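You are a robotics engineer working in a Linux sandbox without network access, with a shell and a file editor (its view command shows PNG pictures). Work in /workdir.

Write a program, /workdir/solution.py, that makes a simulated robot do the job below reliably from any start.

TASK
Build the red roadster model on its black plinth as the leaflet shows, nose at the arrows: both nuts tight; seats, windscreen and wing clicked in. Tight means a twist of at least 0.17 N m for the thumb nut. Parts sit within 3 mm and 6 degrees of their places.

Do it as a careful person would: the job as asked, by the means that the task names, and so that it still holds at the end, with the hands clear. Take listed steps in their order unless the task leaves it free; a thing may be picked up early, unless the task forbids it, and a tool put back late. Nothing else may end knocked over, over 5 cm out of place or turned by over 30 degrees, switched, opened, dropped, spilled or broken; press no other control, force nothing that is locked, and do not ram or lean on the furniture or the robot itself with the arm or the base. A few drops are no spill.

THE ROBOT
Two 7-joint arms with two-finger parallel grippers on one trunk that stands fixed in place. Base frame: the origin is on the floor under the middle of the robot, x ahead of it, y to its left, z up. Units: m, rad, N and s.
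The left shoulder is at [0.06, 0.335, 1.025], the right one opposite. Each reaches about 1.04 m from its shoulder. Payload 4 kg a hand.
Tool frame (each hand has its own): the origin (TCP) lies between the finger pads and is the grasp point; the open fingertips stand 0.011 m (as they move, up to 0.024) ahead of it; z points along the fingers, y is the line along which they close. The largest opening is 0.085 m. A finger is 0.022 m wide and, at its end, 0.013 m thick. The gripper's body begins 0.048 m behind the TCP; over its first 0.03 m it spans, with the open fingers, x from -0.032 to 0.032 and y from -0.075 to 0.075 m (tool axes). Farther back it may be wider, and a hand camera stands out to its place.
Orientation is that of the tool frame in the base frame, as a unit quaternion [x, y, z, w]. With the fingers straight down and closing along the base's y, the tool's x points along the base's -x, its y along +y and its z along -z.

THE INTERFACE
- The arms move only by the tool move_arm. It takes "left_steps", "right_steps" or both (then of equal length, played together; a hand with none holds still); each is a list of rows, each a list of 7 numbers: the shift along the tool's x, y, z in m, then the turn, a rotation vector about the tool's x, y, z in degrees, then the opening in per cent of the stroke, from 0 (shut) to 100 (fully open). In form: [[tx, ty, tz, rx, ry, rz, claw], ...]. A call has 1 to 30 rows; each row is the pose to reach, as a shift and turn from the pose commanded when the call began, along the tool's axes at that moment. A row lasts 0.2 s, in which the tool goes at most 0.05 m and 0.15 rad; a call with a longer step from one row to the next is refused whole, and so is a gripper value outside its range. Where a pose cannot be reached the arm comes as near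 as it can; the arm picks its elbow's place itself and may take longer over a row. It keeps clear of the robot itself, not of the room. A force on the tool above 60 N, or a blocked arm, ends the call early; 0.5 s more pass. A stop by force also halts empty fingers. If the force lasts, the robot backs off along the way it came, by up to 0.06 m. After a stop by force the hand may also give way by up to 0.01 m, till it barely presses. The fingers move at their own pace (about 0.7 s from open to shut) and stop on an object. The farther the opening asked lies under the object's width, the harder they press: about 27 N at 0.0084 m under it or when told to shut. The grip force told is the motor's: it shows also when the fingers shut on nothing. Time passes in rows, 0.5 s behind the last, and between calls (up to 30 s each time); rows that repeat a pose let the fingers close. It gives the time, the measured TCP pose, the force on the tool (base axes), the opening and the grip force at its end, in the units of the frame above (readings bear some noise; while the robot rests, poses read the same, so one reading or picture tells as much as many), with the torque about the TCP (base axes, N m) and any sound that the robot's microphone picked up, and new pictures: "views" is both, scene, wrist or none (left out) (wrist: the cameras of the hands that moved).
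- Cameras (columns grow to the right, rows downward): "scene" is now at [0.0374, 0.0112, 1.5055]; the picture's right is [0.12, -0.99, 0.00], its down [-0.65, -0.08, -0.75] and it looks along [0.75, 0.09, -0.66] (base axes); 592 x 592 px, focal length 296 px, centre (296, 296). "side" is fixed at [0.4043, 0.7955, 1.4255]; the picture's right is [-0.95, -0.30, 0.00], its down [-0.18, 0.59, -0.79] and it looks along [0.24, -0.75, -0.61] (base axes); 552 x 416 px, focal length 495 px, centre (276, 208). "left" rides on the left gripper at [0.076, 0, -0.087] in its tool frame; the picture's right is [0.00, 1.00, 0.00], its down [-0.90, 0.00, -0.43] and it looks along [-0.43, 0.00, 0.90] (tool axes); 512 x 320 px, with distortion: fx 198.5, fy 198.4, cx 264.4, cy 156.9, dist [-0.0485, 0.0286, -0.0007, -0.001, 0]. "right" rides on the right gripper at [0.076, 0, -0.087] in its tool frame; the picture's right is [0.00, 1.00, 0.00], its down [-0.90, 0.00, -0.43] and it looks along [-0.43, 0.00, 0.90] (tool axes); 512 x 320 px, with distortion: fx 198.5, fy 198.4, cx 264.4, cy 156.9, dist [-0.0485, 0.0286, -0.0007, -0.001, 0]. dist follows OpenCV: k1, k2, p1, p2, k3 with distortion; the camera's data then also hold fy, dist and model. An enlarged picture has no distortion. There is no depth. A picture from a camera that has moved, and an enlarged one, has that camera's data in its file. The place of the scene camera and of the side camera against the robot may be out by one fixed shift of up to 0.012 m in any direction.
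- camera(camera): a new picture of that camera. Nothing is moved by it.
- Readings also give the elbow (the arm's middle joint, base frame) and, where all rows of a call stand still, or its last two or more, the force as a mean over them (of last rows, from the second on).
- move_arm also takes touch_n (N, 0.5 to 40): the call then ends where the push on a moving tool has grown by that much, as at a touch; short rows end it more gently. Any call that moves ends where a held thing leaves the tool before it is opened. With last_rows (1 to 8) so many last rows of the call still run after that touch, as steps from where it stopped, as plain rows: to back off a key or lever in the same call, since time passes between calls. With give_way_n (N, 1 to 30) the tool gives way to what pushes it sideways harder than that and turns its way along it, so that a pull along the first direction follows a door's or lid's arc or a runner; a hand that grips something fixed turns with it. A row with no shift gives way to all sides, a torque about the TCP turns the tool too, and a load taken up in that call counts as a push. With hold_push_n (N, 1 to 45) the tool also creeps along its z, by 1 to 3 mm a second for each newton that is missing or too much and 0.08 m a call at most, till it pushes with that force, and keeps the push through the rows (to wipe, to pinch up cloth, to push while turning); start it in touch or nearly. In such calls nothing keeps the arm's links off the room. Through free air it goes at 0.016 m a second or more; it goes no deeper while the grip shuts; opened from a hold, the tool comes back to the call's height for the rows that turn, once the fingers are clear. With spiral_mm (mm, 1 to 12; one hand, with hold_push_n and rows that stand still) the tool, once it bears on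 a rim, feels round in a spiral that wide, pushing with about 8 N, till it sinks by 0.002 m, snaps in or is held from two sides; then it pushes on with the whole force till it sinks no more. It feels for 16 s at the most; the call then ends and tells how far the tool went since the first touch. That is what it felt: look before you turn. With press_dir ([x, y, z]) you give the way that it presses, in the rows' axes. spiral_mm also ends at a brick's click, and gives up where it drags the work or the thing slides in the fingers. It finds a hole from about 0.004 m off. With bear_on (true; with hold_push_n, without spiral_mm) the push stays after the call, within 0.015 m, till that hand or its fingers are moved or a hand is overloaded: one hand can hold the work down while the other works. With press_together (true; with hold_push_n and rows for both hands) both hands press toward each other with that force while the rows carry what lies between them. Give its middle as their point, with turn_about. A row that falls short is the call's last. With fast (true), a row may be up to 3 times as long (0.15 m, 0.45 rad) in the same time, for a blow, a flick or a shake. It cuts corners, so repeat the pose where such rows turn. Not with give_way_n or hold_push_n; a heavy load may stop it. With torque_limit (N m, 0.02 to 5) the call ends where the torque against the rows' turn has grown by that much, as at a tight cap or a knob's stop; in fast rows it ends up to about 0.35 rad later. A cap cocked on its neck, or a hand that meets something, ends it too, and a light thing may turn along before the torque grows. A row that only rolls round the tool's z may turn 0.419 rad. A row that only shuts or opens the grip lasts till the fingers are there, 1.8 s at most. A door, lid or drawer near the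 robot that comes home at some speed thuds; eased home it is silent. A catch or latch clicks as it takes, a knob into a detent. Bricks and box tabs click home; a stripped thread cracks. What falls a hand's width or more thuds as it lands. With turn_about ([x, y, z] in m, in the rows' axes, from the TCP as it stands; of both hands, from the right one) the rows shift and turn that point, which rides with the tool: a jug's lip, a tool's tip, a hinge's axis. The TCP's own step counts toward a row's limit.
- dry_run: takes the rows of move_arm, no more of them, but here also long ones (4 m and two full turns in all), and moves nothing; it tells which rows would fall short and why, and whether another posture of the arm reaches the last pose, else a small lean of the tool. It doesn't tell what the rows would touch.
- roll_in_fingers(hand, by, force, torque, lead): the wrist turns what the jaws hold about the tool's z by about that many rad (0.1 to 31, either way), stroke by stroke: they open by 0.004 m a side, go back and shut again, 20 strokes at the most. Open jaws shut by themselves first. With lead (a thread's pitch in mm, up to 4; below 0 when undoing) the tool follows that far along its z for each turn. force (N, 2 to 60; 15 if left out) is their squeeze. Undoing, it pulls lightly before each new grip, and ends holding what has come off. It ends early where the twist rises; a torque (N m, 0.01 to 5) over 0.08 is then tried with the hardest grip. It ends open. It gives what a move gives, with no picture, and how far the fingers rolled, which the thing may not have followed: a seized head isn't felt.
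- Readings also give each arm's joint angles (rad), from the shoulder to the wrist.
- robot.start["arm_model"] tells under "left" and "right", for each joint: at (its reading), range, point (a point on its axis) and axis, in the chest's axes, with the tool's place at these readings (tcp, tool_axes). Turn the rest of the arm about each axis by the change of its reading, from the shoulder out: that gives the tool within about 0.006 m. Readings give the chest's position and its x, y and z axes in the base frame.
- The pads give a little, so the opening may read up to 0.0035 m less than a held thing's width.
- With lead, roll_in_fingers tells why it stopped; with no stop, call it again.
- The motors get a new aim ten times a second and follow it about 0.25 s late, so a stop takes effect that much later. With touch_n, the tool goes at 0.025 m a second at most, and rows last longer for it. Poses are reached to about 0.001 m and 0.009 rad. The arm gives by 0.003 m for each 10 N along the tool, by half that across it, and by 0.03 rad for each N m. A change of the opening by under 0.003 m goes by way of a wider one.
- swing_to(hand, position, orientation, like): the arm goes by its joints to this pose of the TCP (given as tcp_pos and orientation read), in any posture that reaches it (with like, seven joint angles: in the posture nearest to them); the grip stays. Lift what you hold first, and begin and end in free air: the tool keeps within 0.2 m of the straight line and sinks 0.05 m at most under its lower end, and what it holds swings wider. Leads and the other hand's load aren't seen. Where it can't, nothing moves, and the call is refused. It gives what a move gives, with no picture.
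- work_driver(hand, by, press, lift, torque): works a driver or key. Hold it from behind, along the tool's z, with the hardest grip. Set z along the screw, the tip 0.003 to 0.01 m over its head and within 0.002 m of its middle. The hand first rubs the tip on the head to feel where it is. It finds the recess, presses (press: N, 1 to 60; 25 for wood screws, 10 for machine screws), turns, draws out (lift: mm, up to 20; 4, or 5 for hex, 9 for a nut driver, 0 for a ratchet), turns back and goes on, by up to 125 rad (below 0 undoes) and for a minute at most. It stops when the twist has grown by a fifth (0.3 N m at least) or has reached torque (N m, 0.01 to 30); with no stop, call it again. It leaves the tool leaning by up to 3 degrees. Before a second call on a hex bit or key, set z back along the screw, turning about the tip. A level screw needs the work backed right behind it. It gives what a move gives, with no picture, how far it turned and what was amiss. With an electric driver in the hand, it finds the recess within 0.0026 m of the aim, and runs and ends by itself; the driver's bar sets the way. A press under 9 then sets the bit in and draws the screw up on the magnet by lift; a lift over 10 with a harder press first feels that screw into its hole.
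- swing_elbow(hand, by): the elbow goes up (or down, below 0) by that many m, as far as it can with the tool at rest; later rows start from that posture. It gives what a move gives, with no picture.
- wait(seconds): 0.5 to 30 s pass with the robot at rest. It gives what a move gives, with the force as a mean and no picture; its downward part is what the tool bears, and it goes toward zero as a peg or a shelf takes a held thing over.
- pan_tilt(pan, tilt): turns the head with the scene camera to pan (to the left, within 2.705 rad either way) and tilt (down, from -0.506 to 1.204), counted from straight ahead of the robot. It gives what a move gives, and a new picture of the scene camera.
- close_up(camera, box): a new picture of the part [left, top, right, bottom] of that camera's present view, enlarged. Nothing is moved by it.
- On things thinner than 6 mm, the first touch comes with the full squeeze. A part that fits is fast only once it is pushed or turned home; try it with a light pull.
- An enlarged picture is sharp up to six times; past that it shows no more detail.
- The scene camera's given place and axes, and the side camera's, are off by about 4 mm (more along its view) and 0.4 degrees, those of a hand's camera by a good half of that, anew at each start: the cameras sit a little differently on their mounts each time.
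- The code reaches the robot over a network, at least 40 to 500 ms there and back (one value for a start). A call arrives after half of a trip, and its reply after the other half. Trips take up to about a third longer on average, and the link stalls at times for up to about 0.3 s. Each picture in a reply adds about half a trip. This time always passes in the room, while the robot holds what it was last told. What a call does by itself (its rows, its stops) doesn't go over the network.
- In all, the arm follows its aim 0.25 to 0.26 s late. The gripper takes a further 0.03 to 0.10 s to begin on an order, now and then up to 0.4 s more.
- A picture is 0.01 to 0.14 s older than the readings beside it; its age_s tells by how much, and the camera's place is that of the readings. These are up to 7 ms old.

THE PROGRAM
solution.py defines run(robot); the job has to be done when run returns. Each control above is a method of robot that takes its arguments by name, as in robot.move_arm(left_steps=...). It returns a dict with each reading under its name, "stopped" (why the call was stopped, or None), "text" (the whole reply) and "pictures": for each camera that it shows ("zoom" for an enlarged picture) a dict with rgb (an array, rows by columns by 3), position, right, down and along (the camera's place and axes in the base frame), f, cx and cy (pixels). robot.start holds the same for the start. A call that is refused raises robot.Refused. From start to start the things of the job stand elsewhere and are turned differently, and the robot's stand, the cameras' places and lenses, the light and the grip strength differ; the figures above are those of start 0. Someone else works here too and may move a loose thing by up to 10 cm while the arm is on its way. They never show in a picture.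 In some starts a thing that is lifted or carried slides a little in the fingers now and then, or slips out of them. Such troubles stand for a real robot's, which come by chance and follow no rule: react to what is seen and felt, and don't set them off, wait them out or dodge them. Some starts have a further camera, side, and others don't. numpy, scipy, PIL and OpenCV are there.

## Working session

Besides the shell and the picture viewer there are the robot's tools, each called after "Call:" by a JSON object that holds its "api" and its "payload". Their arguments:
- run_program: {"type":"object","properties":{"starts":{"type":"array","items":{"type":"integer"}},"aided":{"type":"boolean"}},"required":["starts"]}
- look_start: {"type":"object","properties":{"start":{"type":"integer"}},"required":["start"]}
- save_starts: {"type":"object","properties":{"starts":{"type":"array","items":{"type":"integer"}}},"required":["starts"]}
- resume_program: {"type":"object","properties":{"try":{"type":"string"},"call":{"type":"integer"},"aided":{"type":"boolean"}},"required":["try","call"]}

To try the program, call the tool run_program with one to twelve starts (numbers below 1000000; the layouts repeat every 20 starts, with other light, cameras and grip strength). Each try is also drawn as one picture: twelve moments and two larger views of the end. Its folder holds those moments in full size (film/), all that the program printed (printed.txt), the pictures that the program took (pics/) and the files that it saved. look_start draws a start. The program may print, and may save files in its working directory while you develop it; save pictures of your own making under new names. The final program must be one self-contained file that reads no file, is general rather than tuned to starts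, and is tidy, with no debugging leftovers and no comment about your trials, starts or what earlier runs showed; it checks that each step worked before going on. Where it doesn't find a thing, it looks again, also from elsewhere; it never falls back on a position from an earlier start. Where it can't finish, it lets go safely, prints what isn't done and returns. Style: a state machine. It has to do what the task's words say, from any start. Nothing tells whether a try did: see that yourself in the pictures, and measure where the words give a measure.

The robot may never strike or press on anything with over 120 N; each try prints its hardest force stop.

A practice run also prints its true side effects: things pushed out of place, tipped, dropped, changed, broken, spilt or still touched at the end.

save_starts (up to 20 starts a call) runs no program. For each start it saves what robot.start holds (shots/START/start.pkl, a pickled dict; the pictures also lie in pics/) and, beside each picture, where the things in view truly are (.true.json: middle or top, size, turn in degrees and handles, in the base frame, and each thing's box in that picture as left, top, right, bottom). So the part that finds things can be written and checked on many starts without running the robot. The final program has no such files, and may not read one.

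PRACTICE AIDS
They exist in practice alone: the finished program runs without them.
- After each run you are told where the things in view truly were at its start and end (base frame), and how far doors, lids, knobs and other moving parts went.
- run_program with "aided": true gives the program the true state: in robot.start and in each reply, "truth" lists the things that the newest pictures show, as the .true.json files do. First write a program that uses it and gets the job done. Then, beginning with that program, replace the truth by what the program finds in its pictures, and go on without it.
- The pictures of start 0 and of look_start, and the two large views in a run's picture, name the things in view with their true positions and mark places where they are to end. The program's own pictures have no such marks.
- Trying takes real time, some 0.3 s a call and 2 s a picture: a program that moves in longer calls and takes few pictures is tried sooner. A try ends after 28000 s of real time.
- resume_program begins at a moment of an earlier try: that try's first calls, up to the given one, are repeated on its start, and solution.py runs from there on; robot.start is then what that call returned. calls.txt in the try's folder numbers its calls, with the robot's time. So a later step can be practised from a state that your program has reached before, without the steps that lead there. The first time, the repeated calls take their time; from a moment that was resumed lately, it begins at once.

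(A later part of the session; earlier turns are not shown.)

Call:
{"api": "run_program", "payload": {"starts": [1,2,3]}}

```text
start 1: the program ran to its end; ended at 164 s after 138 calls; force stops 0; side effects: none; picture: runs/007_start1/film.png
truly, at the start (base frame, m): model floor pan middle [0.743, 0.04, 0.764], turned -90.0 degrees; model wheel set middle [0.606, 0.394, 0.77], turned -90.0 degrees; model wheel set middle [0.766, 0.394, 0.77], turned -90.0 degrees; model centre console middle [0.629, -0.21, 0.761], turned -90.0 degrees; model dashboard middle [0.733, -0.176, 0.769], turned -90.0 degrees; model bonnet middle [0.563, 0.29, 0.763], turned -90.0 degrees; model rear deck middle [0.656, 0.29, 0.763], turned -90.0 degrees; left model flank middle [0.836, 0.208, 0.773], turned -90.0 degrees; right model flank middle [0.838, -0.128, 0.773], turned -90.0 degrees; model roll hoop middle [0.746, 0.29, 0.768], turned -90.0 degrees; model seat middle [0.559, -0.185, 0.774], turned -90.0 degrees; model seat middle [0.559, -0.253, 0.774], turned -90.0 degrees; thumb nut middle [0.556, -0.32, 0.753], turned -90.0 degrees; thumb nut middle [0.618, -0.32, 0.753], turned -90.0 degrees; model windscreen middle [0.733, -0.246, 0.766], turned -90.0 degrees; model rear wing middle [0.733, -0.315, 0.765], turned -90.0 degrees
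truly, at the end (base frame, m): model floor pan middle [0.743, 0.04, 0.764], turned -90.0 degrees; model wheel set middle [0.606, 0.394, 0.77], turned -90.0 degrees; model wheel set middle [0.766, 0.394, 0.77], turned -90.0 degrees; model centre console middle [0.629, -0.21, 0.761], turned -90.0 degrees; model dashboard middle [0.733, -0.176, 0.769], turned -90.0 degrees; model bonnet middle [0.563, 0.29, 0.763], turned -90.0 degrees; model rear deck middle [0.656, 0.29, 0.763], turned -90.0 degrees; left model flank middle [0.836, 0.208, 0.773], turned -90.0 degrees; right model flank middle [0.838, -0.128, 0.773], turned -90.0 degrees; model roll hoop middle [0.746, 0.29, 0.768], turned -90.0 degrees; model seat middle [0.559, -0.185, 0.774], turned -90.0 degrees; model seat middle [0.559, -0.253, 0.774], turned -90.0 degrees; thumb nut middle [0.556, -0.32, 0.753], turned -90.0 degrees; thumb nut middle [0.618, -0.32, 0.753], turned -90.0 degrees; model windscreen middle [0.733, -0.246, 0.766], turned -90.0 degrees; model rear wing middle [0.733, -0.315, 0.765], turned -90.0 degrees
, 0.353, 1.339, 0.841]
down         cmd [ 0.  0. -4.] err [-0.5  0.8  0.4] [-0.    0.16 -0.08] [0.38, 0.935, -0.435, 0.935, 0.353, 1.333, 0.84]
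down         cmd [ 0.  0. -6.] err [-0.3  1.   0.9] [-0.    0.16 -0.08] [0.38, 0.935, -0.435, 0.937, 0.354, 1.33, 0.84]
down         cmd [ 0.  0. -9.] err [-0.3  1.   0.5] [-0.08  0.08 -0.08] [0.38, 0.939, -0.433, 0.942, 0.354, 1.321, 0.838]
down         cmd [  0.   0. -12.] err [-0.2  1.1 -0.1] [-0.    0.16 -0.08] [0.38, 0.942, -0.433, 0.946, 0.356, 1.314, 0.836]
down         cmd [  0.   0. -16.] err [-0.3  1.1  0.3] [-0.    0.16 -0.08] [0.38, 0.946, -0.431, 0.951, 0.356, 1.306, 0.836]
down         cmd [  0.   0. -20.] err [-0.3  1.3  0.4] [-0.    0.16 -0.08] [0.38, 0.949, -0.431, 0.958, 0.358, 1.297, 0.834]
up           cmd [0. 0. 0.] err [-0.2  1.2  0. ] [-0.    0.16 -0.08] [0.382, 0.932, -0.435, 0.927, 0.351, 1.342, 0.841]
small y      cmd [0.  0.3 0. ] err [-0.1  0.8  0.1] [-0.08  0.08 -0.08] [0.384, 0.932, -0.433, 0.927, 0.351, 1.342, 0.841]
small y      cmd [0.  0.6 0. ] err [-0.1  0.5  0.1] [-0.08  0.08 -0.08] [0.384, 0.932, -0.433, 0.927, 0.351, 1.342, 0.841]
small y      cmd [0.  0.9 0. ] err [-0.3  1.4  0.2] [-0.08  0.08 -0.08] [0.386, 0.934, -0.433, 0.923, 0.351, 1.344, 0.841]
small y      cmd [0.  1.2 0. ] err [-0.4  1.   0. ] [-0.    0.16 -0.08] [0.386, 0.934, -0.433, 0.925, 0.351, 1.344, 0.841]
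small y      cmd [0.  1.5 0. ] err [-0.3  0.7  0.1] [-0.08  0.08 -0.08] [0.386, 0.934, -0.433, 0.925, 0.351, 1.344, 0.841]
small y      cmd [0.  1.8 0. ] err [-0.4  1.3  0.2] [-0.08  0.08 -0.08] [0.387, 0.934, -0.433, 0.922, 0.351, 1.346, 0.84]
small y      cmd [0.  1.5 0. ] err [-0.4  0.5 -0.3] [-0.    0.16 -0.08] [0.386, 0.934, -0.433, 0.925, 0.351, 1.344, 0.841]
small y      cmd [0.  1.2 0. ] err [-0.4  1.1  0.8] [-0.08  0.08 -0.08] [0.386, 0.932, -0.433, 0.923, 0.351, 1.344, 0.841]
small y      cmd [0.  0.9 0. ] err [-0.5  1.4  0.6] [-0.    0.16 -0.08] [0.386, 0.932, -0.433, 0.923, 0.351, 1.344, 0.841]
small y      cmd [0.  0.6 0. ] err [-0.4  0.6  0.5] [-0.    0.16 -0.08] [0.384, 0.932, -0.433, 0.927, 0.351, 1.344, 0.841]
small y      cmd [0.  0.3 0. ] err [-0.4  1.   0.6] [-0.08  0.08 -0.08] [0.384, 0.932, -0.433, 0.927, 0.351, 1.344, 0.841]
small y      cmd [0. 0. 0.] err [-0.4  1.3  0.5] [-0.    0.16 -0.08] [0.384, 0.932, -0.433, 0.927, 0.351, 1.344, 0.841]
small y      cmd [ 0.  -0.3  0. ] err [-0.4  1.6  0.5] [-0.08  0.08 -0.08] [0.384, 0.932, -0.433, 0.927, 0.351, 1.344, 0.841]
t 111.20194172859192

start 2: the program ran to its end; ended at 169 s after 138 calls; force stops 0; side effects: none; picture: runs/007_start2/film.png
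truly, at the start (base frame, m): model floor pan middle [0.743, 0.04, 0.764], turned -90.0 degrees; model wheel set middle [0.606, 0.394, 0.77], turned -90.0 degrees; model wheel set middle [0.766, 0.394, 0.77], turned -90.0 degrees; model centre console middle [0.629, -0.21, 0.761], turned -90.0 degrees; model dashboard middle [0.733, -0.176, 0.769], turned -90.0 degrees; model bonnet middle [0.563, 0.29, 0.763], turned -90.0 degrees; model rear deck middle [0.656, 0.29, 0.763], turned -90.0 degrees; left model flank middle [0.836, 0.208, 0.773], turned -90.0 degrees; right model flank middle [0.838, -0.128, 0.773], turned -90.0 degrees; model roll hoop middle [0.746, 0.29, 0.768], turned -90.0 degrees; model seat middle [0.559, -0.185, 0.774], turned -90.0 degrees; model seat middle [0.559, -0.253, 0.774], turned -90.0 degrees; thumb nut middle [0.556, -0.32, 0.753], turned -90.0 degrees; thumb nut middle [0.618, -0.32, 0.753], turned -90.0 degrees; model windscreen middle [0.733, -0.246, 0.766], turned -90.0 degrees; model rear wing middle [0.733, -0.315, 0.765], turned -90.0 degrees
truly, at the end (base frame, m): model floor pan middle [0.743, 0.04, 0.764], turned -90.0 degrees; model wheel set middle [0.606, 0.394, 0.77], turned -90.0 degrees; model wheel set middle [0.766, 0.394, 0.77], turned -90.0 degrees; model centre console middle [0.629, -0.21, 0.761], turned -90.0 degrees; model dashboard middle [0.733, -0.176, 0.769], turned -90.0 degrees; model bonnet middle [0.563, 0.29, 0.763], turned -90.0 degrees; model rear deck middle [0.656, 0.29, 0.763], turned -90.0 degrees; left model flank middle [0.836, 0.208, 0.773], turned -90.0 degrees; right model flank middle [0.838, -0.128, 0.773], turned -90.0 degrees; model roll hoop middle [0.746, 0.29, 0.768],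 turned -90.0 degrees; model seat middle [0.559, -0.185, 0.774], turned -90.0 degrees; model seat middle [0.559, -0.253, 0.774], turned -90.0 degrees; thumb nut middle [0.556, -0.32, 0.753], turned -90.0 degrees; thumb nut middle [0.618, -0.32, 0.753], turned -90.0 degrees; model windscreen middle [0.733, -0.246, 0.766], turned -90.0 degrees; model rear wing middle [0.733, -0.315, 0.765], turned -90.0 degrees
 cmd [0. 0. 0.] err [0.6 1.  0. ] [0. 0. 0.] [0.316, 0.969, -0.63, 0.922, 0.517, 1.381, 0.754]
down         cmd [ 0.  0. -2.] err [ 0.6  0.  -0.3] [0. 0. 0.] [0.312, 0.969, -0.63, 0.929, 0.517, 1.375, 0.754]
down         cmd [ 0.  0. -4.] err [0.6 1.3 0. ] [0. 0. 0.] [0.316, 0.97, -0.628, 0.929, 0.517, 1.372, 0.752]
down         cmd [ 0.  0. -6.] err [ 0.2  0.7 -0.3] [0. 0. 0.] [0.314, 0.972, -0.628, 0.935, 0.517, 1.365, 0.75]
down         cmd [ 0.  0. -9.] err [-0.2  0.8 -0.1] [0. 0. 0.] [0.312, 0.974, -0.627, 0.941, 0.518, 1.358, 0.749]
down         cmd [  0.   0. -12.] err [0.1 0.8 0.3] [0. 0. 0.] [0.312, 0.977, -0.625, 0.942, 0.518, 1.353, 0.747]
down         cmd [  0.   0. -16.] err [ 0.2  1.4 -0.2] [0. 0. 0.] [0.314, 0.981, -0.623, 0.949, 0.52, 1.344, 0.745]
down         cmd [  0.   0. -20.] err [ 0.3  0.3 -0.1] [0. 0. 0.] [0.311, 0.984, -0.621, 0.956, 0.522, 1.335, 0.745]
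up           cmd [0. 0. 0.] err [-0.9  1.4  0.1] [0. 0. 0.] [0.316, 0.963, -0.625, 0.929, 0.511, 1.375, 0.754]
small y      cmd [0.  0.3 0. ] err [-0.7  0.8 -0.3] [0. 0. 0.] [0.316, 0.965, -0.625, 0.927, 0.511, 1.377, 0.754]
small y      cmd [0.  0.6 0. ] err [-0.7  0.5 -0.3] [0. 0. 0.] [0.316, 0.965, -0.625, 0.927, 0.511, 1.377, 0.754]
small y      cmd [0.  0.9 0. ] err [ 0.5  1.1 -0.3] [0. 0. 0.] [0.319, 0.969, -0.625, 0.918, 0.511, 1.381, 0.756]
small y      cmd [0.  1.2 0. ] err [ 0.5  0.7 -0.2] [0. 0. 0.] [0.319, 0.969, -0.625, 0.92, 0.511, 1.381, 0.756]
small y      cmd [0.  1.5 0. ] err [ 0.5  0.4 -0.2] [0. 0. 0.] [0.319, 0.969, -0.625, 0.92, 0.511, 1.381, 0.756]
small y      cmd [0.  1.8 0. ] err [ 0.7  1.1 -0.4] [0. 0. 0.] [0.321, 0.97, -0.623, 0.916, 0.511, 1.382, 0.754]
small y      cmd [0.  1.5 0. ] err [ 0.7  1.3 -0.5] [0. 0. 0.] [0.321, 0.97, -0.623, 0.916, 0.511, 1.382, 0.754]
small y      cmd [0.  1.2 0. ] err [ 0.5  0.8 -0.2] [0. 0. 0.] [0.319, 0.969, -0.625, 0.92, 0.511, 1.381, 0.756]
small y      cmd [0.  0.9 0. ] err [ 0.5  1.2 -0.2] [0. 0. 0.] [0.319, 0.969, -0.625, 0.92, 0.511, 1.381, 0.756]
small y      cmd [0.  0.6 0. ] err [ 0.5  0.5 -0.5] [0. 0. 0.] [0.318, 0.967, -0.625, 0.923, 0.511, 1.379, 0.756]
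small y      cmd [0.  0.3 0. ] err [ 0.5  0.9 -0.2] [0. 0. 0.] [0.318, 0.967, -0.625, 0.922, 0.511, 1.379, 0.756]
small y      cmd [0. 0. 0.] err [ 0.5  1.2 -0.3] [0. 0. 0.] [0.318, 0.967, -0.625, 0.922, 0.511, 1.379, 0.756]
small y      cmd [ 0.  -0.3  0. ] err [ 0.5  1.5 -0.3] [0. 0. 0.] [0.318, 0.967, -0.625, 0.922, 0.511, 1.379, 0.756]
t 117.16516399383545

start 3: the program ran to its end; ended at 171 s after 141 calls; force stops 0; side effects: none; picture: runs/007_start3/film.png
truly, at the start (base frame, m): model floor pan middle [0.743, 0.04, 0.764], turned -90.0 degrees; model wheel set middle [0.606, 0.394, 0.77], turned -90.0 degrees; model wheel set middle [0.766, 0.394, 0.77], turned -90.0 degrees; model centre console middle [0.629, -0.21, 0.761], turned -90.0 degrees; model dashboard middle [0.733, -0.176, 0.769], turned -90.0 degrees; model bonnet middle [0.563, 0.29, 0.763], turned -90.0 degrees; model rear deck middle [0.656, 0.29, 0.763], turned -90.0 degrees; left model flank middle [0.836, 0.208, 0.773], turned -90.0 degrees; right model flank middle [0.838, -0.128, 0.773], turned -90.0 degrees; model roll hoop middle [0.746, 0.29, 0.768], turned -90.0 degrees; model seat middle [0.559, -0.185, 0.774], turned -90.0 degrees; model seat middle [0.559, -0.253, 0.774], turned -90.0 degrees; thumb nut middle [0.556, -0.32, 0.753], turned -90.0 degrees; thumb nut middle [0.618, -0.32, 0.753], turned -90.0 degrees; model windscreen middle [0.733, -0.246, 0.766], turned -90.0 degrees; model rear wing middle [0.733, -0.315, 0.765], turned -90.0 degrees
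truly, at the end (base frame, m): model floor pan middle [0.743, 0.04, 0.764], turned -90.0 degrees; model wheel set middle [0.606, 0.394, 0.77], turned -90.0 degrees; model wheel set middle [0.766, 0.394, 0.77], turned -90.0 degrees; model centre console middle [0.629, -0.21, 0.761], turned -90.0 degrees; model dashboard middle [0.733, -0.176, 0.769], turned -90.0 degrees; model bonnet middle [0.563, 0.29, 0.763], turned -90.0 degrees; model rear deck middle [0.656, 0.29, 0.763], turned -90.0 degrees; left model flank middle [0.836, 0.208, 0.773], turned -90.0 degrees; right model flank middle [0.838, -0.128, 0.773], turned -90.0 degrees; model roll hoop middle [0.746, 0.29, 0.768], turned -90.0 degrees; model seat middle [0.559, -0.185, 0.774], turned -90.0 degrees; model seat middle [0.559, -0.253, 0.774], turned -90.0 degrees; thumb nut middle [0.556, -0.32, 0.753], turned -90.0 degrees; thumb nut middle [0.618, -0.32, 0.753], turned -90.0 degrees; model windscreen middle [0.733, -0.246, 0.766], turned -90.0 degrees; model rear wing middle [0.733, -0.315, 0.765], turned -90.0 degrees
941, 0.473, 1.354, 0.77]
down         cmd [ 0.  0. -4.] err [-0.1 -0.8 -0.7] [ 0.24 -0.08  0.08] [0.33, 0.955, -0.574, 0.946, 0.473, 1.349, 0.77]
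down         cmd [ 0.  0. -6.] err [-0.1 -0.6 -0.5] [ 0.24 -0.08  0.08] [0.33, 0.956, -0.572, 0.949, 0.475, 1.344, 0.77]
down         cmd [ 0.  0. -9.] err [-0.2 -0.5 -1.2] [ 0.24 -0.08  0.08] [0.33, 0.958, -0.572, 0.955, 0.475, 1.337, 0.768]
down         cmd [  0.   0. -12.] err [-0.3  0.2 -0.6] [ 0.24 -0.08  0.08] [0.332, 0.962, -0.571, 0.958, 0.476, 1.332, 0.766]
down         cmd [  0.   0. -16.] err [-0.4  0.4  0. ] [ 0.24 -0.08  0.08] [0.33, 0.965, -0.569, 0.963, 0.476, 1.323, 0.764]
down         cmd [  0.   0. -20.] err [ 0.2  0.6 -0.3] [ 0.24 -0.08  0.08] [0.33, 0.97, -0.567, 0.967, 0.478, 1.314, 0.763]
up           cmd [0. 0. 0.] err [-0.7  0.7 -0.7] [ 0.24 -0.08  0.08] [0.333, 0.951, -0.571, 0.939, 0.469, 1.358, 0.771]
small y      cmd [0.  0.3 0. ] err [-0.4  0.5 -0.8] [ 0.24 -0.08  0.08] [0.335, 0.951, -0.571, 0.937, 0.469, 1.358, 0.771]
small y      cmd [0.  0.6 0. ] err [-0.5  0.1 -0.9] [ 0.24 -0.08  0.08] [0.335, 0.951, -0.571, 0.937, 0.469, 1.358, 0.771]
small y      cmd [0.  0.9 0. ] err [-0.4 -0.2 -0.8] [ 0.24 -0.08  0.08] [0.335, 0.951, -0.571, 0.937, 0.469, 1.358, 0.771]
small y      cmd [0.  1.2 0. ] err [-0.4 -0.5 -0.8] [ 0.24 -0.08  0.08] [0.335, 0.951, -0.571, 0.937, 0.469, 1.358, 0.771]
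small y      cmd [0.  1.5 0. ] err [-0.7  0.5 -1.1] [ 0.24 -0.08  0.08] [0.337, 0.953, -0.571, 0.935, 0.469, 1.36, 0.771]
small y      cmd [0.  1.8 0. ] err [-0.6  0.1 -1.2] [ 0.24 -0.08  0.08] [0.337, 0.953, -0.571, 0.935, 0.469, 1.36, 0.771]
small y      cmd [0.  1.5 0. ] err [-0.6  0.4 -1.1] [ 0.24 -0.08  0.08] [0.337, 0.953, -0.571, 0.935, 0.469, 1.36, 0.771]
small y      cmd [0.  1.2 0. ] err [-0.6  0.7 -1.1] [ 0.24 -0.08  0.08] [0.337, 0.953, -0.571, 0.935, 0.469, 1.36, 0.771]
small y      cmd [0.  0.9 0. ] err [-0.4 -0.4 -1.1] [ 0.24 -0.08  0.08] [0.335, 0.951, -0.571, 0.937, 0.469, 1.358, 0.773]
small y      cmd [0.  0.6 0. ] err [-0.4  0.  -1. ] [ 0.24 -0.08  0.08] [0.335, 0.951, -0.571, 0.937, 0.469, 1.358, 0.771]
small y      cmd [0.  0.3 0. ] err [-0.4  0.3 -1.1] [ 0.24 -0.08  0.08] [0.335, 0.951, -0.571, 0.937, 0.469, 1.358, 0.771]
small y      cmd [0. 0. 0.] err [-0.4  0.6 -1.1] [ 0.24 -0.08  0.08] [0.335, 0.951, -0.571, 0.937, 0.469, 1.358, 0.771]
small y      cmd [ 0.  -0.3  0. ] err [-0.3 -0.4 -1. ] [ 0.24 -0.08  0.08] [0.332, 0.951, -0.571, 0.941, 0.469, 1.356, 0.773]
t 117.69917941093445
```

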